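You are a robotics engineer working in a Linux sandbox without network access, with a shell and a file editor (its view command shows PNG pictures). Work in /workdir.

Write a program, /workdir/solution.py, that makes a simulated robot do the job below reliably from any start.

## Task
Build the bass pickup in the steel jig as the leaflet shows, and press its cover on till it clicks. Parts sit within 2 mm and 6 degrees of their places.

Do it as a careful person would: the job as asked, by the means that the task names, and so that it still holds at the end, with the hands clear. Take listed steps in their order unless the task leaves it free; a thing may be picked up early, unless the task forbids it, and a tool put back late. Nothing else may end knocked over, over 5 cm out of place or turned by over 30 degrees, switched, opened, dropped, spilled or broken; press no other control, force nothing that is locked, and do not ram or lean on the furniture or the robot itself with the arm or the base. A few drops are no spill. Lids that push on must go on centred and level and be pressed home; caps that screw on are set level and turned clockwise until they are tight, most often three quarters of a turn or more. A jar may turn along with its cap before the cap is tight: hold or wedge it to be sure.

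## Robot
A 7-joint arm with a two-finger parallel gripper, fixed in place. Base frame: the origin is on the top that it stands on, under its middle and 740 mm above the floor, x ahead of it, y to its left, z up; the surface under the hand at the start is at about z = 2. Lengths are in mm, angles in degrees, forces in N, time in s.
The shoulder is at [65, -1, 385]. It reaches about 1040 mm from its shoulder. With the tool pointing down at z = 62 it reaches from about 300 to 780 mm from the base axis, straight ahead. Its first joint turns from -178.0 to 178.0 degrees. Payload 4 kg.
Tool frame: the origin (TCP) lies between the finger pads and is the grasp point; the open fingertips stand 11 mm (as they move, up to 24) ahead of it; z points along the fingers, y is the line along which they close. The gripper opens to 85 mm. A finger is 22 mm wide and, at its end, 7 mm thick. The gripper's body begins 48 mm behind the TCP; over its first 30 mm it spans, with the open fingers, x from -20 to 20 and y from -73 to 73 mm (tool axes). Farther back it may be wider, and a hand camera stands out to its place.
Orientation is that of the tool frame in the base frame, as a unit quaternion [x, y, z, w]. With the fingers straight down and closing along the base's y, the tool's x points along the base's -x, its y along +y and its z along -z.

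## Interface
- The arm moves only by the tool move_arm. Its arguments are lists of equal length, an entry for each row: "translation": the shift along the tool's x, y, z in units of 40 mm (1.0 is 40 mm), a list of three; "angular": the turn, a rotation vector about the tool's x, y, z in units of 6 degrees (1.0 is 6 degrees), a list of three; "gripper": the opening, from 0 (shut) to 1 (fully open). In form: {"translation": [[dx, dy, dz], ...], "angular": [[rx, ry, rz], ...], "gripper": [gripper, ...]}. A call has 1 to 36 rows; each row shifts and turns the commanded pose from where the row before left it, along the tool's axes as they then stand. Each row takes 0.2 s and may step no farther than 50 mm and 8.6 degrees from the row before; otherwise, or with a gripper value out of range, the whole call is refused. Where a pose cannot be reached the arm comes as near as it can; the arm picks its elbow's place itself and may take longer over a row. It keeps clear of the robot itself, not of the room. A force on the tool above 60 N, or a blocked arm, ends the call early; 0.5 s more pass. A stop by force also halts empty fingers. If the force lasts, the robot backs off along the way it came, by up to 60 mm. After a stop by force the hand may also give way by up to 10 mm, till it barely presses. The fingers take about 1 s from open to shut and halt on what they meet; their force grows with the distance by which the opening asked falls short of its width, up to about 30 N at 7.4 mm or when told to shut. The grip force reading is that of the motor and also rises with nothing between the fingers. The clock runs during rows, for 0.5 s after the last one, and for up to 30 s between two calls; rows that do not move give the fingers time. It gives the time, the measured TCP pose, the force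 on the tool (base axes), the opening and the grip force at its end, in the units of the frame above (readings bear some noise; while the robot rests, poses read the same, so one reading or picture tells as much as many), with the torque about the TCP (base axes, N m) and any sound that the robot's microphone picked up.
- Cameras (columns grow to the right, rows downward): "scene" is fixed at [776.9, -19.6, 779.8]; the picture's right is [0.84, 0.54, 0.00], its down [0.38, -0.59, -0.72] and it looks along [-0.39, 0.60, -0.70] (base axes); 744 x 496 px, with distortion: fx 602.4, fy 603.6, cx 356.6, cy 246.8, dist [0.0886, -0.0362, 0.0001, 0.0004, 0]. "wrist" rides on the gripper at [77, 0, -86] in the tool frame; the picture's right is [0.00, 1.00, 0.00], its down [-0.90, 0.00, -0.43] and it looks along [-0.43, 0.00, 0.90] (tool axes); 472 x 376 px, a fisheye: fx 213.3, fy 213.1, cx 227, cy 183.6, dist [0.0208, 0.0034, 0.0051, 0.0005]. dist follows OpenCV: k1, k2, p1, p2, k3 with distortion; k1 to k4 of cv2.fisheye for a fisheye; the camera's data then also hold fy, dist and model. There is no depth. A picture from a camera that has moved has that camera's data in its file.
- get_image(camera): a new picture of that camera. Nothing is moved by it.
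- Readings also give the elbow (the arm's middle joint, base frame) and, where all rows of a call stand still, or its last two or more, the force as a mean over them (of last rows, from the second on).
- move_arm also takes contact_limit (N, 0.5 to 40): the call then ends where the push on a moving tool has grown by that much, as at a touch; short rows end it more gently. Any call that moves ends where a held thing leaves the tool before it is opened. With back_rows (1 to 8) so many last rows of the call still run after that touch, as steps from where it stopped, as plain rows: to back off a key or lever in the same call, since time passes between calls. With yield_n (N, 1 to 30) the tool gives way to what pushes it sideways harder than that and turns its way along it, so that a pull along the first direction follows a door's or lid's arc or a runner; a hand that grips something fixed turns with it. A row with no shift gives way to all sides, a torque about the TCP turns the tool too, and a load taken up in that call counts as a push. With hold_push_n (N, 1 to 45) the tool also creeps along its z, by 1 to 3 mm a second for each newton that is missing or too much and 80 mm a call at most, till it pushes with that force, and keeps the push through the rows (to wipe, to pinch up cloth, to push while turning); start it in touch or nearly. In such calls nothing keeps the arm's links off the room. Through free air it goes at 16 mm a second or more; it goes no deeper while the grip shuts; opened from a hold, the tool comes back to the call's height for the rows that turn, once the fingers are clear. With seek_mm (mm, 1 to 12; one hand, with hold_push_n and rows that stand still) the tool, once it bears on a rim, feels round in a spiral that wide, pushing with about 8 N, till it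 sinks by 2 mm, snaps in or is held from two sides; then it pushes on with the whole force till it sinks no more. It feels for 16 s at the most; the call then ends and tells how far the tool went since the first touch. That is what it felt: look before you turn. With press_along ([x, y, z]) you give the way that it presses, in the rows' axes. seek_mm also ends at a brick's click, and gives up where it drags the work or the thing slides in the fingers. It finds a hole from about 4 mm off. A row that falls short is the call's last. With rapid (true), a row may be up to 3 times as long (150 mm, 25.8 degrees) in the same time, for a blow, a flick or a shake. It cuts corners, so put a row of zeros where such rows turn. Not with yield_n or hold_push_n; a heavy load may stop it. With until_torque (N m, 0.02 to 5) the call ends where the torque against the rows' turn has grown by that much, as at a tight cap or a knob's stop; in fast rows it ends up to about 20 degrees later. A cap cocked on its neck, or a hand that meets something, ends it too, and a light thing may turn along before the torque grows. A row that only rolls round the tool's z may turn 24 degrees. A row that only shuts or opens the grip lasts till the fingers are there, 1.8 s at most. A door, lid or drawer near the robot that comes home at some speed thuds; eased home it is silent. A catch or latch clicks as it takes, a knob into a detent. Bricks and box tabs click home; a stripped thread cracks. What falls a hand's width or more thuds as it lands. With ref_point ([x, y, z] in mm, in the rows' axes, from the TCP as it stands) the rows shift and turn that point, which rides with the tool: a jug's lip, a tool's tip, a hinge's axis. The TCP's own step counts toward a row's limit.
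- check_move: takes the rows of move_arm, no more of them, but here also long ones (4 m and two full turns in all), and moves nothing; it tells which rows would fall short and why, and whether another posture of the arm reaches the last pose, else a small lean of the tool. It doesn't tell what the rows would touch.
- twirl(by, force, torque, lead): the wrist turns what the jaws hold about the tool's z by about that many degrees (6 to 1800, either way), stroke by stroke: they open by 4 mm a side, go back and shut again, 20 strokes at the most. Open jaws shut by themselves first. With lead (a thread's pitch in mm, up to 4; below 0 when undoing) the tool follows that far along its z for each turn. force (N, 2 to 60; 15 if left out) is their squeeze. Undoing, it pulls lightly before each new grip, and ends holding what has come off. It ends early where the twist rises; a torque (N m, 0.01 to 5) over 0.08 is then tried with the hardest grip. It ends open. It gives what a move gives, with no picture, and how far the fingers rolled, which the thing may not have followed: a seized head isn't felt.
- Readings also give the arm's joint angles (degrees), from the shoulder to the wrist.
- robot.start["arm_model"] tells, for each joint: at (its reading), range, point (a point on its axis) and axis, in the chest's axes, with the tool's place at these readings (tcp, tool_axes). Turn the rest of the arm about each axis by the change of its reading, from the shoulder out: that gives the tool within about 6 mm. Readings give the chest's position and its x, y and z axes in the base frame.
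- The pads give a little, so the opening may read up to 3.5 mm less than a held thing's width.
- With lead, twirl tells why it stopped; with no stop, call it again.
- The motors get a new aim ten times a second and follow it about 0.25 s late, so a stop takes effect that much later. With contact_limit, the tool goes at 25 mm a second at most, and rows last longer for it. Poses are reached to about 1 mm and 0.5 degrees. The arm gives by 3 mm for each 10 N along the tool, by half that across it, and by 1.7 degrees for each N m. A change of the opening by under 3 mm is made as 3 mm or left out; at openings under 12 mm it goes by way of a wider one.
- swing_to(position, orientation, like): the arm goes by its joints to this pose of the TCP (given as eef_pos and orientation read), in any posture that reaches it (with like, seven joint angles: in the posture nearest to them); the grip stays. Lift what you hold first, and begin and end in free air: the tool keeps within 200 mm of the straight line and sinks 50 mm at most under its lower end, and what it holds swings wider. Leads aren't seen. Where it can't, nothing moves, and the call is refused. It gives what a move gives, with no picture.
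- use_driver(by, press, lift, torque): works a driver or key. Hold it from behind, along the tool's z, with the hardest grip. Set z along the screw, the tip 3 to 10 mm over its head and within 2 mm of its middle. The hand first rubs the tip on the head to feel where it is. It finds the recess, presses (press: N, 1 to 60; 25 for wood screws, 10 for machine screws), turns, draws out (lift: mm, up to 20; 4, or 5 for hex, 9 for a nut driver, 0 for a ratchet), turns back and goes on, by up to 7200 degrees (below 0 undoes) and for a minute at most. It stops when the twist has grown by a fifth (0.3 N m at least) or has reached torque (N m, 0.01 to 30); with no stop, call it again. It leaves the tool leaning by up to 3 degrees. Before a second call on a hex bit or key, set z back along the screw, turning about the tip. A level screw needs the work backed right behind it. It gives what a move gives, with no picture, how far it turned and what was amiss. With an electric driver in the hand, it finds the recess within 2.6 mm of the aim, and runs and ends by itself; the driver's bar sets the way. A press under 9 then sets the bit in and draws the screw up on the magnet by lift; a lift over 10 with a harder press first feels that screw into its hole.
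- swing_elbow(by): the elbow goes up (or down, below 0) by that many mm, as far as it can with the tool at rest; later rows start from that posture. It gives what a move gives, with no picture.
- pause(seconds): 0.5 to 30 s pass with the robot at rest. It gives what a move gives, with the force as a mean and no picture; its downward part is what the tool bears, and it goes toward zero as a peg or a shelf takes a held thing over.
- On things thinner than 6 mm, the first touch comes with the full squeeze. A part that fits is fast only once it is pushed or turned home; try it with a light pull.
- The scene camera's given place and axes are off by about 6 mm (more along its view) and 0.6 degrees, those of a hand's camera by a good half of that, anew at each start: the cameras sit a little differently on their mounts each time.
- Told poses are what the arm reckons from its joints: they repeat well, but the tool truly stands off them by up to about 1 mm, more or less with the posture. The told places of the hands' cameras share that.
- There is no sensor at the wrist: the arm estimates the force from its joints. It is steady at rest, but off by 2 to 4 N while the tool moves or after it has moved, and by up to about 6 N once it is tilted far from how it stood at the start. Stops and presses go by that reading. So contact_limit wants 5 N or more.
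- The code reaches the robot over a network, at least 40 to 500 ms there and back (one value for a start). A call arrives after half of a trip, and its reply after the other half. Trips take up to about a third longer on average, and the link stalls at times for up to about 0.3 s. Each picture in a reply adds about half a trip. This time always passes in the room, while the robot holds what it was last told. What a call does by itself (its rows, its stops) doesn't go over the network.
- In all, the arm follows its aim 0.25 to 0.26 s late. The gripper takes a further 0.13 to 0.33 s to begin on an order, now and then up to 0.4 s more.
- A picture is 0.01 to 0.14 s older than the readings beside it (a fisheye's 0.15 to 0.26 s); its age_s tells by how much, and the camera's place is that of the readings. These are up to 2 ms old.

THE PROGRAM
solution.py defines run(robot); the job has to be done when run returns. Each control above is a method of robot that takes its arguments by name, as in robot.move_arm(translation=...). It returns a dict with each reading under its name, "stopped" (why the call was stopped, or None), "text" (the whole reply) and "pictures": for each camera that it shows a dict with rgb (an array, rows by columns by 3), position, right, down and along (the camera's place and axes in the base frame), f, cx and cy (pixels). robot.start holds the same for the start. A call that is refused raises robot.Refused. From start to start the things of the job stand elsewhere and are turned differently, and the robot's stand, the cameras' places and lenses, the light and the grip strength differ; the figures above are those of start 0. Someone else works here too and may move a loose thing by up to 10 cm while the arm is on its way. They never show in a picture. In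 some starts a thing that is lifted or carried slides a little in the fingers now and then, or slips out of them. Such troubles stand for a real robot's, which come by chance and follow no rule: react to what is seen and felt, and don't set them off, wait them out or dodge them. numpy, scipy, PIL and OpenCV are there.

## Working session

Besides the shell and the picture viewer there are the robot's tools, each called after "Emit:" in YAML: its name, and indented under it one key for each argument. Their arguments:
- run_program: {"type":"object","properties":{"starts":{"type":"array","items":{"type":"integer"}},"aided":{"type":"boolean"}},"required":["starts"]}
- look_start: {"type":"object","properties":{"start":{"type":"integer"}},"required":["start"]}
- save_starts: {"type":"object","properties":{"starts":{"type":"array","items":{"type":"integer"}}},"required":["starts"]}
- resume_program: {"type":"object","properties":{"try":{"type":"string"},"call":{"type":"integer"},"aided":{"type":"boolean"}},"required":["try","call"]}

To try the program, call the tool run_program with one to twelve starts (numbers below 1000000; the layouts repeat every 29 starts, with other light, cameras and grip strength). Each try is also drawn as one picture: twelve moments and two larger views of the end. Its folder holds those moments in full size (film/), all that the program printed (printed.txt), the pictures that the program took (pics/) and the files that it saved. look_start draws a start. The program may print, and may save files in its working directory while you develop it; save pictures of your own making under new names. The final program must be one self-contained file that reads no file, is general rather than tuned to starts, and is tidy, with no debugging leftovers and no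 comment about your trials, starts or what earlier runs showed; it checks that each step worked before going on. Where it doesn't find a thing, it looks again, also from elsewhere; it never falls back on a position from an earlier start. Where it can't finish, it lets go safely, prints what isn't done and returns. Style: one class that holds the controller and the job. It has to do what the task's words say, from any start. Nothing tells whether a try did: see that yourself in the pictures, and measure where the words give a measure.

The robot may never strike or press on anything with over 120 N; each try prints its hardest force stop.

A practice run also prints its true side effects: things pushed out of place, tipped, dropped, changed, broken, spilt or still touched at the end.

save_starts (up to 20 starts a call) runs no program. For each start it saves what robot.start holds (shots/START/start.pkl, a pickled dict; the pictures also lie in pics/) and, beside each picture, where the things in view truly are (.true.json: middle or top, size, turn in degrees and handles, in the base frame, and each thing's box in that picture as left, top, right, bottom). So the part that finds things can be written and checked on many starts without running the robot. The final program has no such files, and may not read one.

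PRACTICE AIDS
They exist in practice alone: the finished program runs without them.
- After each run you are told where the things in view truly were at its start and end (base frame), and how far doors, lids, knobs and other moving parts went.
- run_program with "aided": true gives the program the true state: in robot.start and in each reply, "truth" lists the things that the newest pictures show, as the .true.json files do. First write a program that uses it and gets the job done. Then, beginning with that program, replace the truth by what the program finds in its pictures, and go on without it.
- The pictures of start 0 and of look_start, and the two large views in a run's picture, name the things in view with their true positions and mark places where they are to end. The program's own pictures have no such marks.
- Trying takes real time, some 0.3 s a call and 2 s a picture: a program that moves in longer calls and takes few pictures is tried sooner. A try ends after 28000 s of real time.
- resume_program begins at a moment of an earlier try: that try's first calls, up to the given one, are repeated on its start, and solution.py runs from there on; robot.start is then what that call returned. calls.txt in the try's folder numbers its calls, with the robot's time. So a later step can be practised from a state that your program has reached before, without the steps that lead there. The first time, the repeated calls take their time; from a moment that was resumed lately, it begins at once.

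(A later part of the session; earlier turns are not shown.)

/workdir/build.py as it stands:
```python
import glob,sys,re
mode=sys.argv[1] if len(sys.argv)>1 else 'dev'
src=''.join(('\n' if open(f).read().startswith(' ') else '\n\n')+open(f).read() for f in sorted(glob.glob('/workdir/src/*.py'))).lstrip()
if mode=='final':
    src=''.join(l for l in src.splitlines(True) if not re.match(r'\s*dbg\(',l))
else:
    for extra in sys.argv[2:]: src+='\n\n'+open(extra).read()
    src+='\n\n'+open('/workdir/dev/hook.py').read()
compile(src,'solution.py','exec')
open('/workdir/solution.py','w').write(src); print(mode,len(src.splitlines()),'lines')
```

```bash
cd /workdir; sed -n 201,441p src/j_job.py
```

```text
        self.board = measure_board(views, self.board)
        self.area = chart(self.board, 380, 320, 2)
        if self.jig is not None and not self.measure_jig(views):
            self.jig = None
        wanted = {kind: len(self.empty_seats(kind)) - bool(self.held and self.held.kind == kind) for kind in STEPS}
        found = find_parts(views, self.board, self.area, {"jig": self.jig is None, **wanted}, self.jig, self.ghosts)
        found.sort(key=lambda part: (part.merit < DOUBTFUL, part.look != part.kind))
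        jigs, self.loose = ([part for part in found if (part.kind == "jig") == wish] for wish in (True, False))
        self.jig = jigs[0].pose if jigs else self.jig
        self.suspects = suspected_heights(views, self.board, self.area, self.bodies())
        self.loose = [part for part in self.loose
                      if part.merit > PLAIN or self.suspects[cells(self.area, part.pose[:3, 3])] < 60]
        dbg('survey', ' '.join('%s %d,%d,%d t%d %.2f;' % (p.look, *p.pose[:3, 3], tilt(p.pose), p.merit) for p in found))
        if self.jig is None:
            raise InterruptedError("the jig was not found")
        if jigs:
            self.inspect_jig()

    def circle_jig(self, sides):
        """Close views of the jig from these sides, which count from the way to it from the arm's base."""
        views = []
        for bearing in heading(self.jig[:, 3]) + np.array(sides):
            offset = carry(turn("z", bearing), [45, 0, 150 if len(self.built) == 1 and not self.held else 180])
            self.travel(self.viewpoint(self.jig[:3, 3] + offset, bearing), None if self.held else FULL_OPENING)
            views.append(self.look())
        return views

    def inspect_jig(self):
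        """Measures a newly found jig closely; what is built in it tells which way round it lies."""
        views = self.circle_jig((-50, 50))
        self.jig, score = max((fit(self.built, self.jig @ turn("z", way), views, (2, 2, 2, 3, 3, 2)) for way in (0, 180)),
                              key=lambda found: found[1])
        dbg(' inspected', round(score, 2), self.jig[:3, 3], tilt(self.jig))
        if score < LOOKS["jig"].sure:
            self.jig = None
            raise InterruptedError("the jig is not where it was")

    def search_jig(self, kind):
        """Seeks the parts of a kind that have fallen into a seat, onto the jig or against it."""
        views = self.circle_jig((-65, 0, 65))
        self.measure_jig(views)
        found = self.fallen_parts(kind, views)
        for part in found:
            self.loose = [other for other in self.loose if other.merit > PLAIN or other.kind != kind
                          or np.linalg.norm((other.pose - part.pose)[:3, 3]) > SHAPES[part.look].half.max()]
        return found

    def fallen_parts(self, kind, views):
        for view in views:
            view.colours = colours(view)
        area = chart(shift(*self.jig[:2, 3]) @ turn("z", heading(self.jig[:, 0])), 130, 100, 1.5)
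        stack = [(look, self.jig @ seat) for look, seat in self.built]
        floor = cv2.morphologyEx(body_heights(area, stack), cv2.MORPH_OPEN, np.ones((7, 7)))
        floor, taken = np.maximum(floor, ground_height(self.board, area.points)), np.zeros(floor.shape, bool)
        for look, pose in [body for body in stack if body[0] == kind] + [(part.look, part.pose) for part in self.loose if part.merit > PLAIN]:
            taken |= footprint(area, look, pose, 2)
        if kind == "pole":
            on_jig = footprint(area, "jig", self.jig, 1)
            mouths = [self.jig @ seat @ shift(z=5.5) for seat in self.empty_seats(kind)]
            found = stranded_poles(views, (area.points + floor[..., None] * UP)[on_jig & ~taken], mouths)
            found += candidates(kind, 8, views, area, floor, taken | on_jig)
        else:
            slips = [(0, 0, 0), (0, 22, 0), (0, -22, 0), (24, 0, 0), (-24, 0, 0)][:5 if kind == "cover" else 1]
            guesses = [self.jig @ seat @ shift(*slip) for seat in STEPS[kind].seats for slip in slips]
            found = candidates(kind, 4, views, area, floor, taken, guesses)
        for seat in self.empty_seats(kind):
            pose, score = fit(alone(kind), self.jig @ seat, views, (1, 1, 1, 1, 1, 1), (3, 2, 1.5))
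            share = pole_likeness(kind, pose, views) if kind == "pole" else 1
            found.append(SimpleNamespace(kind=kind, look=kind, pose=pose, score=score, merit=0.8 * share * score))
        dbg(' on jig', ' '.join('%s %s t%d s%.2f m%.2f;' % (p.look, (inverse(self.jig) @ p.pose)[:3, 3].round(), tilt(p.pose), p.score, p.merit) for p in sorted(found, key=lambda p: -p.merit)[:5]))
        found = [part for part in found if part.score > LOOKS[part.look].sure
                 and np.all(np.abs(carry(inverse(self.jig), part.pose[:3, 3])[:2]) < (120, 90))]
        return choose(found, len(self.empty_seats(kind)), 0.2, area, taken, self.ghosts)

    def measure_jig(self, views):
        """Corrects the jig's place by the views. False if they don't show it there."""
        pose, score = fit(self.built, self.jig, views, (1, 1, 0.3, 0.1, 0.1, 1), (3, 2, 1.5, 1.5), views[0].held)
        dbg(' jig', round(score, 2), untwist(inverse(self.jig) @ pose))
        if score > 0.4:
            self.jig = pose
        return score > 0.4

    def measure_hold(self, view, good):
        """Measures how the held part sits in the fingers, which hide too much of a pole piece."""
        held = self.held
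        if held.kind != "pole":
            members, middle = [(held.look, frame(held.hold[:3, :3]))], view.tool @ frame(place=held.hold[:3, 3])
            spread = (2, 0.6, 1.5, 3, 4, 2)
            pose, score = locate(members, fit(members, middle, [view], spread, FAR), [view], spread, (4, 1, 4, 6, 10, 3), good)
            dbg(' hold', round(score, 2), untwist(inverse(middle) @ pose))
            if score > 0.4:
                held.hold = inverse(view.tool) @ pose @ members[0][1]
                view.held = [(view.tool @ held.hold, SHAPES[held.look].blocks)]

    def sight(self, part):
        """Measures a loose part anew from close by."""
        view, sign = self.look(), LOOKS[part.look]
        others = [(pose, SHAPES[look].blocks) for look, pose in self.bodies(part)]
        spread, scatter = (np.minimum(sign.spread, most) for most in ((2, 2, 1, 3, 3, 3), (6, 6, 2, 12, 12, 12)))
        first = fit(alone(part.look), part.pose, [view], spread, FAR, others)
        pose, score = locate(alone(part.look), first, [view], spread, scatter, sign.sure + (0.07 if sign.height else 0.2), others)
        dbg(' sighted', part.look, round(score, 2), untwist(inverse(part.pose) @ pose))
        if part.kind == "pole":
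            view.colours = colours(view)
            score *= pole_colour(part.look, pose, [view], "grey") > 0.55
            score -= 0.02 * np.linalg.norm((pose - part.pose)[:3, 3])
        if score < sign.sure:
            self.ghosts.append(part.pose[:3, 3])
            raise InterruptedError(f"the {part.kind} is not where it was")
        part.pose = pose

    def empty_seats(self, kind):
        """The seats of a kind that are still free, in the jig's frame, each as the part under it truly lies."""
        plan, filled = STEPS[kind], [pose[:3, 3] for other, pose in self.built if other == kind]
        seats = [seat for seat in plan.seats if all(np.linalg.norm(seat[:3, 3] - place) > 5 for place in filled)]
        bases = [pose for other, pose in self.built if other == plan.base != "jig"]
        for index, seat in enumerate(seats if bases else []):
            under = [min(poses, key=lambda pose: abs(pose[1, 3] - seat[1, 3])) for poses in (bases, STEPS[plan.base].seats)]
            seats[index] = under[0] @ inverse(under[1]) @ seat
        return seats

    # ------------------------------------------------------------ planning

    def placing_costs(self, tools, width, maps, most_drop):
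        """For tool poses that hold a part at its goal: how much higher the hand must let go, and the cost."""
        firm, wary = maps
        points = hand_points(width + LET_GO)
        drops = np.maximum(0.8 - clearance(self.area, firm, tools, points), 0)
        intrusion = -clearance(self.area, wary, tools, points) - drops
        costs = self.strain(tools) + 1.5 * drops + np.where(intrusion > 0, 25 + 0.5 * intrusion, 0)
        return drops, np.where(drops <= most_drop, costs, np.inf)

    def plan_seating(self, kind, hold, width, maps):
        """The best way to put a held part in an empty seat: the cost, the seat, and the part's turn in it."""
        turns = turn("z", np.arange(0, 360, 15 if kind == "pole" else 180))
        seats = np.array(self.empty_seats(kind)[:1 if kind == "pole" else 2])
        tools = (self.jig @ seats[:, None] @ turns @ inverse(hold)).reshape(-1, 4, 4)
        costs = self.placing_costs(tools, width, maps, STEPS[kind].slide)[1]
        costs += 0.2 * np.degrees(np.arccos(np.clip(-tools[:, 2, 2], -1, 1)))
        seat, way = divmod(costs.argmin(), len(turns))
        return costs.min(), seats[seat], turns[way]

    def plan_grasp(self, part, near=None):
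        """The grasp that suits both where the part lies and where it goes next, unlike those that missed; or None."""
        (firm, wary), (best_bite, least_bite, margin), choices = self.heights(part), GRIPS[part.look], []
        for base, half, extra, swing in grip_frames(part):
            lying = (face_up(part.pose) if part.look in STEPS else part.pose) @ turn("z", swing)
            if swing and clearance(self.area, firm, lying, ROUGH_SKINS[part.look]) < -5:
                continue
            tools, costs = grasp_choices(part.look, base, half)
            costs = costs + extra + self.strain(tools) + sum(30 * np.exp(-apart(tools, tool) / 15) for tool in self.missed)
            if near is not None:
                costs += 0.15 * apart(tools, near)
            keep = np.argsort(costs)[:min(np.isfinite(costs).sum(), 1500)]
            tools, costs, width = tools[keep], costs[keep], 2 * (SHAPES[part.look].half if swing else half)[1]
            for slack, narrow in ((13, 0), (6, 8)) if len(keep) else ():
                opening = min(2 * half[1] + slack, FULL_OPENING)
                points, up = hand_points(width, opening), approach(tools)
                room = [clearance(self.area, heights, tools, points) for heights in (firm, wary)]
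                for rise in (np.maximum(margin - free, 0) / up[:, 2] for free in room):
                    raised = moved(tools, up * rise[:, None])
                    holds = inverse(raised) @ lying
                    (depth, grip), intrusion = bite(raised, base, half), min(margin, 0) - 0.01 - room[1] - rise
                    total = costs + narrow + 2 * np.maximum(best_bite - depth, 0) + 4 * np.maximum(5 - grip, 0) ** 2
                    total += np.where(intrusion > 0, 25 + 0.5 * intrusion, 0)
                    if part.look == "lying pole" and width < 15:
                        total += np.minimum(self.righting_costs(holds), 110 - 3 * held_length(holds))
                    total[depth < least_bite] = np.inf
                    choices += [SimpleNamespace(tool=raised[i], hold=holds[i], opening=opening, width=width, cost=total[i])
                                for i in np.argsort(total)[:40] if np.isfinite(total[i])]
        choices = sorted(choices, key=lambda grasp: grasp.cost)[:100]
        for grasp in choices if part.look in STEPS else ():
            grasp.cost += min(self.plan_seating(part.kind, grasp.hold, grasp.width, (firm, wary))[0], 45)
        return min(choices, key=lambda grasp: grasp.cost, default=None)

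    @staticmethod
    def righting_costs(holds, leeway=0):
        """How badly each grasp of a lying pole suits standing it up by leaning the hand the other way."""
        down = holds[:, :3, 0] * np.sign(holds[:, 2:3, 0])
        foot = np.sum(holds[:, :3, 3] * down, axis=1) + 10
        drop = np.maximum((down @ hand_points(9.5, 15).T).max(axis=1) + 0.8 - foot, 0)
        length = held_length(holds)
        return np.where((drop < 5 + leeway) & (length >= 4 - leeway), 2 * drop + 3 * np.maximum(8 - length, 0), np.inf)

    def plan_drag(self, part):
        """A tool pose with the shut fingertips on a part's top, and the shift that draws it toward free room; or None."""
        firm, wary = self.heights(part)
        way, bearing, lean = grid(range(0, 360, 20), range(0, 360, 20), (-45, -30, -15, 15, 30, 45)).T
        top, ways = part.pose[:3, 3] + SHAPES[part.look].half[2] * UP, turn("z", way)[:, :3, 0]
        edge = frame(place=np.outer(np.sign(lean), [10, 0, 0]) - fingertip(0) * UP)
        tools = frame(place=top - 2 * ways) @ hand_down(bearing) @ turn("y", lean) @ edge
        shifts, points = DRAG * ways, hand_points(0)
        free = np.ones(len(tools), bool)
        for share in (0, 0.5, 1):
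            free &= clearance(self.area, firm, moved(tools, share * shifts), points) > 0
            free &= clearance(self.area, firm, moved(part.pose, (0.3 + 0.7 * share) * shifts), 0.6 * ROUGH_SKINS[part.look]) > 0
        around = wary[cells(self.area, (top + shifts)[:, None] + grid(range(-18, 19, 6), range(-18, 19, 6), [0]))]
        crowding = np.mean(around > around[:, 24:25] + 1, axis=1)
        costs = self.strain(tools) + 100 * crowding + 60 * np.abs(ways @ part.pose[:3, 0])
        costs += 0.2 * np.abs(lean) + 20 * np.sum(ways * unit(tools[:, :3, 2] * [1, 1, 0]), axis=1)
        costs += sum(30 * np.exp(-apart(moved(tools, shifts), tool) / 15) for tool in self.missed)
        best = np.where(free, costs, np.inf).argmin()
        return (tools[best], shifts[best]) if free[best] and np.isfinite(costs[best]) else None

    def plan_parking(self):
        """A tool pose that sets the held part on a free spot within easy reach, the drop, and how the part
        then looks. None if there is no such spot.

        A lying pole that this grasp can't stand up is laid across the arm's reach, where the hand can lean.
        """
        held, hold, look = self.held, self.held.hold, self.held.kind
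        if held.look == "lying pole" and (held.width > 15 or np.isinf(self.righting_costs(hold[None], 2)[0])):
            look = held.look
        stances, half, height = turn("x", np.array([0])), SHAPES[look].half, SHAPES[look].half[2]
        if held.look == "lying coil":
            stances, height = turn("x", np.array([48, -48])), 12.5
        elif held.look != look:
            stances = turn("y", np.array([90 * np.sign(hold[2, 0])]))
        maps = self.heights()
        spots = carry(self.board, grid(range(-210, 211, 15), range(-165, 166, 15), [0]))
        spots[:, 2] = ground_height(self.board, spots) + height
        radius = np.linalg.norm((spots - self.shoulder)[:, :2], axis=1)
        yaws = turn("z", heading(self.board[:, 0]) + np.arange(0, 360, 30))
        places = (frame(place=spots[(radius > 330) & (radius < 690)])[:, None] @ yaws).reshape(-1, 4, 4)
        patch = grid(*(np.linspace(-h - 22, h + 22, int(h / 2) + 12) for h in half[:2]), [-height])
        bumps = maps[1][cells(self.area, carry(places, patch))] - places[:, 2:3, 3] + height
        beyond = np.max(np.abs(patch[:, :2]) - half[:2], axis=1)
        level = np.abs(bumps[:, beyond < 7]).max(axis=1) < 1
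        crowding = np.repeat(np.max((np.abs(bumps[level]) > 1) * (26 - beyond), axis=1), len(stances))
        tools = (places[level, None] @ stances).reshape(-1, 4, 4) @ inverse(hold)
        usable = (tools[:, 2, 2] < -0.45) & np.isfinite(self.strain(tools))
        if not usable.any():
            return None
        tools = tools[usable]
        drops, costs = self.placing_costs(tools, held.width, maps, 5)
        costs += 0.7 * crowding[usable] + 0.04 * np.linalg.norm(tools[:, :3, 3] - self.tool[:3, 3], axis=1)
        costs += 0.04 * np.abs(wrap(heading(tools[:, :, 0]) - heading(self.tool[:, 0])))
        if look == "lying pole":
            costs += 40 * np.abs(np.cos(np.radians(heading((tools @ hold)[:, :, 0]) - heading(tools[:, :, 3]))))
        best = costs.argmin()
        return (tools[best], drops[best], look) if np.isfinite(costs[best]) else None
```

```bash
cd /workdir; cat src/k_job.py; cat dev/hook.py; cat dev/log.sh dev/sum.sh
```

```text
    # ------------------------------------------------------------ handling

    def pick(self, part, grasp):
        """Takes a loose part and lifts it."""
        for _ in range(3):
            self.travel(moved(grasp.tool, 45 * approach(grasp.tool)), grasp.opening)
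            self.sight(part)
            planned, grasp = grasp.tool, self.plan_grasp(part, grasp.tool)
            if grasp is None:
                self.drag(part)
            if apart(grasp.tool, planned) < 18:
                break
        else:
            raise InterruptedError(f"the {part.kind} could not be made out")
        dbg(' grasp', untwist(inverse(part.pose @ turn('x', 180)) @ grasp.tool), grasp.opening, round(grasp.cost))
        up = approach(grasp.tool)
        self.glide(moved(grasp.tool, (GRIPS[part.look][0] + 8) * up), 10, opening=grasp.opening)
        unloaded = self.reading["wrist_force"][2]
        self.glide(grasp.tool, 2.5, contact_limit=TOUCH)
        if (self.tool - grasp.tool)[:3, 3] @ up < 2 and -4.5 < self.grip(0) - grasp.width < 2.5:
            off, low = untwist(inverse(grasp.tool) @ self.tool), self.aim
            hold = shift(-off[0], 0, -off[2]) @ grasp.hold
            self.held = SimpleNamespace(kind=part.kind, look=part.look, hold=hold, width=grasp.width, origin=low)
            self.rise(25)
            if not self.holding():
                self.missed.append(grasp.tool)
                raise InterruptedError(f"the {part.kind} slipped")
            if unloaded - self.reading["wrist_force"][2] < TOO_HEAVY:
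                self.loose = [other for other in self.loose if other is not part]
                return
            self.glide(low, 3)
        self.missed.append(grasp.tool)
        self.ghosts.append(part.pose[:3, 3])
        self.release(grasp.opening)
        raise InterruptedError(f"the fingers missed the {part.kind}")

    def drag(self, part):
        """Rakes a part out of a corner where the fingers can't get round it. This always ends in a setback."""
        if plan := self.plan_drag(part):
            self.travel(moved(plan[0], 45 * UP), 40)
            self.sight(part)
            tool, way = self.plan_drag(part) or plan
            dbg(' drag', tool[:3, 3], lean_and_bearing(tool), way)
            self.missed.append(moved(tool, way))
            self.travel(moved(tool, 25 * UP), 0)
            self.creep(moved(tool, 5 * UP), moved(tool, -4 * UP))
            self.glide(moved(self.aim, -2.5 * UP))
            self.glide(moved(self.aim, way), 3, contact_limit=3 * TOUCH)
        else:
            self.ghosts.append(part.pose[:3, 3])
        raise InterruptedError(f"there was no room to grasp the {part.kind}")

    def holding(self):
        return self.reading["grip_width"] > self.held.width - 5

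    def release(self, opening, height=40):
        self.grip(opening)
        self.held = None
        self.glide(self.within_reach(moved(self.aim, height * approach(self.aim))), 8)

    def park(self):
        """Sets the held part down where and how it can be taken better, or else back where it was."""
        held = self.held
        tool, drop, look = self.plan_parking() or (held.origin, 0, None)
        dbg(' park', tool[:3, 3], lean_and_bearing(tool), drop)
        self.travel(moved(tool, (drop + 20) * UP))
        self.glide(moved(tool, (drop or -1) * UP), 1.5, contact_limit=TOUCH)
        pose = turn("z", heading((self.tool @ held.hold)[:, 0]))
        self.release(held.width + LET_GO)
        if look is None:
            self.missed.append(tool)
            raise InterruptedError(f"there is no room to set the {held.kind} down elsewhere")
        pose[:3, 3] = (tool @ held.hold)[:3, 3]
        pose[2, 3] = ground_height(self.board, pose[:3, 3]) + SHAPES[look].half[2]
        self.loose.insert(0, SimpleNamespace(kind=held.kind, look=look, pose=pose, merit=1))

    def lower(self, seat, way):
        """Lowers the held part into a seat, trying around it where it catches. False if the fingers are in the way."""
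        held, plan = self.held, STEPS[self.held.kind]

        def goal(height, aside=(0, 0)):
            return self.jig @ seat @ shift(*aside, height) @ way @ inverse(held.hold)

        self.travel(goal(plan.entry + 9))
        for aside in ((0, 0), (0, 0), (1, 0), (-1, 0), (0, 1), (0, -1)):
            for _ in range(3):
                view = self.look()
                self.measure_hold(view, 0.65)
                if not self.measure_jig([view]):
                    raise InterruptedError("the jig is not where it was")
                if apart(self.aim, goal(plan.entry + 9)) < 4:
                    break
                self.glide(goal(plan.entry + 9), 5)
            drop = self.placing_costs(goal(0)[None], held.width, self.heights(), np.inf)[0][0]
            if drop > plan.slide + 2:
                return False
            self.creep(goal(plan.entry + 3, aside), goal(drop - 1.6, aside))
            if held.kind != "pole":
                self.measure_hold(self.look(), 0.45)
            if not self.holding():
                raise InterruptedError(f"the {held.kind} slipped")
            lying = inverse(self.jig @ seat) @ self.tool @ held.hold
            gap = carry(lying, grid((-1, 1), [0], [0]) * SHAPES[held.kind].half)[:, 2].max()
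            dbg(' seat', held.kind, 'drop', round(drop, 1), 'gap', round(gap, 1), untwist(lying @ inverse(way)))
            if gap < max(drop, 4.5 if held.kind == "cover" else 2) + 2 and np.abs(lying[:2, 3]).max() < 2.2:
                return True
            self.glide(goal(plan.entry + 9), 5)
            if lying[2, 3] > plan.entry + 2.5:
                break
        self.park()
        raise InterruptedError(f"the {held.kind} would not go in")

    def pressing(self, kind, seat):
        """The opening and the easiest tool pose with which the fingertips stand squarely on a seated part."""
        opening, bearings = (PRESS_OPENING, (90, -90)) if kind == "cover" else (0, range(0, 360, 15))
        top = self.jig @ seat @ shift(z=SHAPES[kind].half[2])
        tools = top @ turn("z", np.array(bearings)) @ turn("x", 180) @ shift(z=-fingertip(opening))
        return tools[np.argmin(np.minimum(self.strain(tools), 500) + 0.1 * apart(tools, self.aim))], opening

    def withdraw_to(self, tool, opening):
        """Draws the open fingers off what they have set down, and brings them over to a pose at a new opening."""
        clear = self.within_reach(moved(self.aim, 26 * approach(self.aim)))
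        away, over = line(self.aim, clear, 8), line(clear, tool, 12, roll=self.reading["joint angles"][6])
        wait = [tool] * max(int(abs(opening - self.opening) / 15) + 1 - len(over), 0)
        self.move([*away, *over, *wait], [self.opening] * len(away) + [opening] * (len(over) + len(wait)))

    def feel_home(self, tool):
        """Pushes lightly with the shut fingers on a part's top, and tells how much higher it is than it should be."""
        self.creep(tool @ shift(z=-3.5), tool @ shift(z=6))
        height = -(inverse(tool) @ self.tool)[2, 3]
        error = height - np.median([-0.5, *self.touches])
        dbg(' felt', round(height, 1), round(error, 1))
        if abs(error) < FELT_HOME:
            self.touches.append(height)
        return error

    def press_cover(self, tool):
        """Presses on both ends of the cover till it clicks. False if it doesn't."""
        for force in (28, 34, 40):
            self.creep(tool @ shift(z=-4), tool @ shift(z=26), force)
            self.glide(tool @ shift(z=-6), 5)
            if "snap" in self.sounds:
                return True
        return False

    def push_home(self, part):
        """Pushes a part home if it is seen in an empty seat. If it is then felt to be home it is built, else loose.

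        A jig that juts out over the board's edge dips under the push, so a part may feel somewhat too low.
        """
        seat = min(self.empty_seats(part.kind), key=lambda seat: np.linalg.norm((self.jig @ seat - part.pose)[:3, 3]))
        ways = face_up(inverse(self.jig) @ part.pose) @ turn("z", np.arange(0, 360, 2 if part.kind == "pole" else 180))
        lying = ways[apart(ways, seat).argmin()]
        if part.look == part.kind and np.all(np.abs(untwist(inverse(seat) @ lying)) < (2.5, 2.5, 4, 5, 5, 4)):
            tool, opening = self.pressing(part.kind, seat)
            if apart(self.aim, tool @ shift(z=-18)) > 8:
                self.travel(tool @ shift(z=-18), opening)
            error = (0 if self.press_cover(tool) else 2) if part.kind == "cover" else self.feel_home(tool)
            if error < FELT_EMPTY and part.kind == "pole":
                return self.ghosts.append(part.pose[:3, 3])
            if error < FELT_HOME:
                return self.built.append((part.kind, lying))
            part.pose = self.jig @ lying @ shift(z=error)
        print(f"A {part.kind} lies amiss and has to be taken up again.")
        self.loose.insert(0 if part.merit > DOUBTFUL else sum(other.merit > part.merit for other in self.loose), part)

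    def install(self, seat):
        """Lets go of the lowered part, makes sure where it lies and pushes it home."""
        kind, found, self.sounds = self.held.kind, [], ""
        self.grip(self.held.width + LET_GO)
        self.held = None
        tool, opening = self.pressing(kind, seat)
        self.withdraw_to(tool @ shift(z=-18), opening)
        if kind != "pole":
            view = self.look()
            self.measure_jig([view])
            pose, score = fit(alone(kind), self.jig @ seat, [view], (1, 1, 0.3, 0.2, 0.2, 1), FAR)
            dbg(' seated', round(score, 2), untwist(inverse(self.jig @ seat) @ pose))
            if score > LOOKS[kind].sure:
                found = [SimpleNamespace(kind=kind, look=kind, pose=pose, merit=score)]
        elif abs(self.feel_home(tool)) < FELT_HOME:
            return self.built.append((kind, seat))
        found = found or self.search_jig(kind)
        if not found:
            raise InterruptedError(f"the {kind} is not in its seat")
        for part in reversed(found):
            self.push_home(part)

    def add_part(self, kind):
        """Brings one part of a kind a stage nearer to its seat."""
        if not self.held:
            parts = [part for part in self.loose if part.kind == kind]
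            choice = next(((part, grasp) for part in parts if (grasp := self.plan_grasp(part))), None)
            if not parts:
                raise InterruptedError(f"no {kind} was found")
            if choice is None:
                self.drag(parts[0])
            self.pick(*choice)
        if self.held.look == kind:
            cost, seat, way = self.plan_seating(kind, self.held.hold, self.held.width, self.heights())
            if np.isfinite(cost) and self.lower(seat, way):
                return self.install(seat)
        self.park()

    def due(self):
        """The kinds of part that are still to be fitted, in the leaflet's order."""
        return [kind for kind in STEPS if self.empty_seats(kind)]

    def take_stock(self):
        """Finds out from the start, or after a setback, what is in the hand and what lies where."""
        if self.board is None:
            self.seek_board()
        else:
            self.rise(30)
        if self.held and not self.holding():
            self.held = None
        self.survey()
        kind = self.due()[0]
        plain = sum(part.kind == kind and part.merit > PLAIN for part in self.loose)
        if plain < len(self.empty_seats(kind)) and not self.held:
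            for part in reversed(self.search_jig(kind)):
                self.push_home(part)

    def leave(self):
        """Sets down what is still held and takes the hand clear."""
        if self.held and self.holding():
            with contextlib.suppress(InterruptedError, self.robot.Refused):
                self.park()
        self.held = None
        with contextlib.suppress(InterruptedError, self.robot.Refused):
            self.rise(80)

    def build(self):
        setbacks, informed = 0, False
        for _ in range(MOST_ROUNDS):
            if not self.due() or setbacks > MOST_SETBACKS:
                break
            try:
                if informed:
                    dbg('STEP', self.due()[0], len(self.empty_seats(self.due()[0])), self.reading['clock'], self)
                    self.add_part(self.due()[0])
                else:
                    self.take_stock()
                    informed = True
            except (InterruptedError, self.robot.Refused) as trouble:
                print(f"Setback: {trouble}.")
                dbg('SETBACK', trouble)
                setbacks, informed = setbacks + 1, False
        self.leave()
        missing = ", ".join(f"{len(self.empty_seats(kind))} x {kind}" for kind in self.due())
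        print(f"Not fitted: {missing}." if missing else "The pickup is built and its cover has clicked.")


def run(robot):
    PickupBuilder(robot).build()
import pickle as _pickle, traceback as _tb, time as _time, glob as _glob
_calls=[0]
class _Tap:
    def __init__(s,robot):
        s._r=robot; s.Refused=robot.Refused; s.start=robot.start; s._f=open('tap.pkl','wb'); s._put('start',{},robot.start)
    def _put(s,name,kw,reply):
        if isinstance(reply,dict):
            reply=dict(reply)
            if reply.get('pictures'): reply['pictures']={k:{**p,'rgb':cv2.imencode('.png',p['rgb'])[1]} for k,p in reply['pictures'].items()}
        _pickle.dump((name,kw,reply),s._f); s._f.flush()
    def __getattr__(s,name):
        def call(**kw):
            _calls[0]+=1
            if _calls[0]>800: raise KeyError('DEV CAP on calls')
            try: reply=getattr(s._r,name)(**kw)
            except s.Refused as e: s._put(name,kw,'REFUSED '+str(e)); raise
            s._put(name,kw,reply); return reply
        return call
_run=run
_log=None
def dbg(*a):
    if isinstance(a[-1],PickupBuilder):
        st={k:v for k,v in a[-1].__dict__.items() if k not in('robot','area')}
        st['reading']={k:v for k,v in st['reading'].items() if k!='pictures'}; st['suspects']=st['suspects'].astype(np.float16)
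        _pickle.dump(st,open('state_%d.pkl'%_calls[0],'wb')); a=a[:-1]
    print('%d'%_calls[0],*a,file=_log,flush=True)
def restored(robot,name,call):
    job=PickupBuilder(robot); job.__dict__.update(_pickle.load(open(_glob.glob(f'/workdir/runs/{name}*/state_{call}.pkl')[0],'rb')))
    job.area=chart(job.board,380,320,2); job.suspects=job.suspects.astype(np.float32); _calls[0]=call
    return job
def run(robot):
    global _log
    _log=open('dbg.txt','w'); np.set_printoptions(precision=2,suppress=True,linewidth=200)
    try: _run(_Tap(robot))
    except Exception: _tb.print_exc(limit=-3)
#!/bin/bash
# log.sh run from [lines]
grep -v "  move" /workdir/runs/$1*/dbg.txt | grep -vE " jig [0-9]| hold |elbow| STEP |seated" | awk -v a=${2:-0} '$1>=a' | sed -E 's/np.float64//g; s/array//g; s/ +/ /g; s/([0-9]\.[0-9]{2})[0-9]+/\1/g' | cut -c1-${W:-260} | head -${3:-70}
#!/bin/bash
# sum.sh run : setbacks with the lines before them
for d in /workdir/runs/$1_*; do echo "== $(basename $d)"; grep -v "  move" $d/dbg.txt | grep -B${2:-2} SETBACK | sed -E 's/np.float64//g; s/array//g; s/ +/ /g; s/([0-9]\.[0-9]{2})[0-9]+/\1/g' | cut -c1-${W:-170} | head -${3:-20}; done
```

```bash
cd /workdir; cat runs/031_start36/printed.txt | head -40; grep -n -i "inject\|drop\|SETBACK\|thud" runs/031_start36/dbg.txt | cut -c1-200 | head -50; cat dev/x_drop2.py
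```

```text
Setback: injected drop.
A pole lies amiss and has to be taken up again.
Setback: injected drop.
Setback: injected drop.
A pole lies amiss and has to be taken up again.
Setback: no pole was found.
Setback: no pole was found.
Setback: no pole was found.
Setback: no pole was found.
Setback: no pole was found.
Setback: no pole was found.
Setback: no pole was found.
Setback: no pole was found.
Setback: no pole was found.
Setback: no pole was found.
Setback: no pole was found.
Setback: no pole was found.
Setback: no pole was found.
Setback: no pole was found.
Setback: no pole was found.
Setback: no pole was found.
Not fitted: 1 x pole, 1 x cover.
24:37  seat magnet drop 0.0 gap 1.1 [ 0.15  0.71 -0.78 -0.08 -2.88  0.32]
45:56  seat plate drop 0.0 gap -0.9 [-0.35 -0.1  -0.93 -0.4  -0.06 -0.  ]
65:74  seat coil drop 0.0 gap -0.5 [-0.71  0.07 -0.69  0.87 -0.32  0.12]
98:103  seat coil drop 7.4 gap 6.4 [-0.09  0.15  6.21  0.8   0.33 -0.12]
116:118 INJECTED [-52.2   27.59]
117:118 SETBACK injected drop
170:180  seat pole drop 5.6 gap 12.5 [ 0.06 -0.25 12.46 -0.1   0.27  0.25]
174:184  seat pole drop 5.6 gap 13.0 [ 0.26 -0.18 12.94 -0.09  0.29  0.3 ]
178:188  seat pole drop 5.6 gap 4.0 [ 0.89 -0.05  3.98  0.12  0.06 -0.13]
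194:202  seat pole drop 5.5 gap 3.9 [ 0.08 -0.52  3.91  0.01 -0.2   0.17]
210:216  seat pole drop 5.1 gap 3.6 [0.53 0.31 3.62 0.   0.01 0.17]
224:228   move 6 [461.09 472.57  93.12] [-0.03 -0.06 -0.47  0.04  0.32 -0.09] [ 56  65  24  58 -30  66   2] 401.7 19.8 [-2.4, -0.3, 0.3] thud, thud, thud  
226:229 INJECTED [-59.36  15.62]
227:229 SETBACK injected drop
254:269  seat pole drop 5.1 gap 3.2 [ 0.01 -0.81  3.15 -0.15  0.13  0.01]
270:283  seat pole drop 5.5 gap 4.3 [-0.39 -0.43  4.24  0.19  0.19 -0.1 ]
286:297  seat pole drop 6.0 gap 3.8 [-0.18  0.26  3.75  0.06 -0.21 -0.11]
302:310 INJECTED [-42.67 -30.6 ]
303:310 SETBACK injected drop
342:360  seat pole drop 8.9 gap 7.7 [ 0.5  -0.12  7.73  0.11 -0.18  0.25]
348:363 SETBACK no pole was found
364:391 SETBACK no pole was found
380:419 SETBACK no pole was found
397:448 SETBACK no pole was found
413:476 SETBACK no pole was found
429:504 SETBACK no pole was found
445:532 SETBACK no pole was found
461:560 SETBACK no pole was found
477:588 SETBACK no pole was found
493:616 SETBACK no pole was found
509:644 SETBACK no pole was found
525:672 SETBACK no pole was found
541:700 SETBACK no pole was found
558:729 SETBACK no pole was found
574:757 SETBACK no pole was found
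590:785 SETBACK no pole was found
_lower=PickupBuilder.lower
_dropped=[]
def _drop(self,seat,way):
    left=len(self.empty_seats('pole'))
    if self.held.kind!='pole' or left not in _AT or left in _dropped: return _lower(self,seat,way)
    rng=np.random.default_rng(int(self.reading['clock']*10))
    xy=rng.uniform(-1,1,2)*(70,42); goal=self.jig@shift(*xy,22+15.5+rng.uniform(10,25))@way@inverse(self.held.hold)
    self.travel(goal); v=np.r_[rng.normal(size=2)*5,0]
    self.held=None
    self.move([moved(goal,v*k) for k in (.3,.6,.9,1.2,1.5,1.8)],20); self.rise(30)
    _dropped.append(left); dbg('INJECTED',xy)
    raise InterruptedError('injected drop')
PickupBuilder.lower=_drop
MOST_SETBACKS=18
```

```bash
cd /workdir; python build.py final; awk 'length>120' solution.py | wc -l; awk 'length>125' solution.py | wc -l;  awk 'length>120 {print FILENAME": "FNR": "length": "$0}' solution.py | cut -c1-190; python -m pyflakes solution.py; python -m pycodestyle --version; python -c "import scipy,sys;print(scipy.__version__,sys.version)"; cat dev/ed.py
```

```text
final 1534 lines
30
8
solution.py: 32: 122:     return frame(Rotation.from_rotvec(np.multiply.outer(degrees, np.eye(3)["xyz".index(axis)]), degrees=True).as_matrix())
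solution.py: 132: 121:     return SimpleNamespace(half=half, walls=np.vstack(walls), blocks=np.array(blocks or [(-half, half)], float), **facts)
solution.py: 184: 123:               (0, top - side * bevel, np.where(span < 3, 0.2, 0.5) * clear * ((span >= 1.5) & ((over > 0) | (hole == 0)))),
solution.py: 336: 121:     outlines, stiffness = [finger_contour(view.opening) for view in views], 0.3 / np.array([3, 3, 8, 0.3, 0.3, 0.3]) ** 2
solution.py: 348: 131:     tries = [refine(MOUNT @ shift(*offset), (4, 2.5, 1.5)) for offset in grid(range(-6, 7, 3), range(-6, 7, 3), range(-12, 13, 6))]
solution.py: 396: 122:     """Improves a fit (pose, score) that is not good from poses scattered about it; far ones have to be clearly better."""
solution.py: 472: 121:     return fit(alone("board"), guess if rough is None else rough, views, (15, 15, 2, 0.01, 0.01, 3), (12, 8, 5, 3, 2))[0]
solution.py: 487: 125:     wood = ramp(-blue, 0.25, 0.35) * ramp(blue, -1.0, -0.85) * ramp(-np.abs(green + 0.05), -0.17, -0.1) * ramp(light, 50, 65)
solution.py: 561: 130:         stances += [shift(z=top + half[2] + rise) @ turn(axis, angle) for rise in (-3, 5) for axis in "xy" for angle in (-14, 14)]
solution.py: 563: 121:             stances += [shift(0, aside, top + 3) @ turn("x", angle) for aside in (-4, 4) for angle in (-40, -25, 25, 40)]
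solution.py: 566: 125:     rough = [fit(alone(look), flat @ stance, views, spread, (3, 2) if "pole" in look else (6, 4, 2.5)) for stance in stances]
solution.py: 575: 123:     shares = [sample(view.colours[colour], project(view.lens, carry(inverse(view.tool @ view.mount), points))[None]).mean()
solution.py: 616: 140:     half = np.float32([(10, 45), (10, 75), (10, 105), (10, 135), (-7, 90), (-2, 90), (2, 90), (7, 90)]) - np.repeat([[0, 0], [0, 90]], 4, 0)
solution.py: 637: 125:         support[(np.linalg.norm((poses - start)[:, :3, 3], axis=1) < 4) & (np.abs(poses[:, :3, 2] @ start[:3, 2]) > 0.8)] = 0
solution.py: 697: 125:     + [carry(turn("z", np.arange(0, 360, 24)), [[45 if back < 200 else 62, 0, -back]])[:, 0] for back in range(92, 360, 28)])
solution.py: 744: 125:     return ground + np.maximum(8 * cv2.dilate(fixtures.astype(np.uint8), np.ones((2, 2))) + 1.5 * ~(middle | on_board), tall)
solution.py: 811: 125:     """Tool poses that close on a box along its y, and their costs. A lying pole's sides are taken aslant, to stand it up."""
solution.py: 827: 122:         costs += np.where(lean < 0, 0.3, 0.15) * np.abs(lean) + 0.004 * lean ** 2 + (2 if narrow else 0.4) * np.abs(along)
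solution.py: 910: 121:         pitch = np.arccos(wrist[:, 2] / stretch) - np.arctan2(fore * np.sin(elbow), upper + fore * np.cos(elbow)) + elbow
solution.py: 917: 126:         fine = (stretch > 270) & (stretch < 719) & (bend > 12) & (bend < 110) & (swivel < 130) & (roll < 150) & (facing < 150)
solution.py: 1037: 125:                 self.board = find_board([self.robot.get_image(camera=name)["pictures"][name] for name in ("scene", "wrist")])
solution.py: 1081: 122:         self.jig, score = max((fit(self.built, self.jig @ turn("z", way), views, (2, 2, 2, 3, 3, 2)) for way in (0, 180)),
solution.py: 1104: 142:         for look, pose in [body for body in stack if body[0] == kind] + [(part.look, part.pose) for part in self.loose if part.merit > PLAIN]:
solution.py: 1136: 127:             pose, score = locate(members, fit(members, middle, [view], spread, FAR), [view], spread, (4, 1, 4, 6, 10, 3), good)
solution.py: 1147: 130:         pose, score = locate(alone(part.look), first, [view], spread, scatter, sign.sure + (0.07 if sign.height else 0.2), others)
solution.py: 1163: 124:             under = [min(poses, key=lambda pose: abs(pose[1, 3] - seat[1, 3])) for poses in (bases, STEPS[plan.base].seats)]
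solution.py: 1196: 123:             costs = costs + extra + self.strain(tools) + sum(30 * np.exp(-apart(tools, tool) / 15) for tool in self.missed)
solution.py: 1214: 123:                     choices += [SimpleNamespace(tool=raised[i], hold=holds[i], opening=opening, width=width, cost=total[i])
solution.py: 1231: 122:         """A tool pose with the shut fingertips on a part's top, and the shift that draws it toward free room; or None."""
solution.py: 1241: 128:             free &= clearance(self.area, firm, moved(part.pose, (0.3 + 0.7 * share) * shifts), 0.6 * ROUGH_SKINS[part.look]) > 0
1.16.1 3.13.15 (main, Aug  5 2026, 12:25:43) [GCC 15.3.0]
def sub(f,a,b):
    f='/workdir/src/'+f; s=open(f).read(); assert s.count(a)==1,(f,s.count(a),a); open(f,'w').write(s.replace(a,b))
def cut(f,a,b,new):
    p='/workdir/src/'+f; s=open(p).read(); i=s.index(a); k=s.index(b,i) if b else len(s); open(p,'w').write(s[:i]+new+s[k:])
python3.13: No module named pyflakes
python3.13: No module named pycodestyle
```

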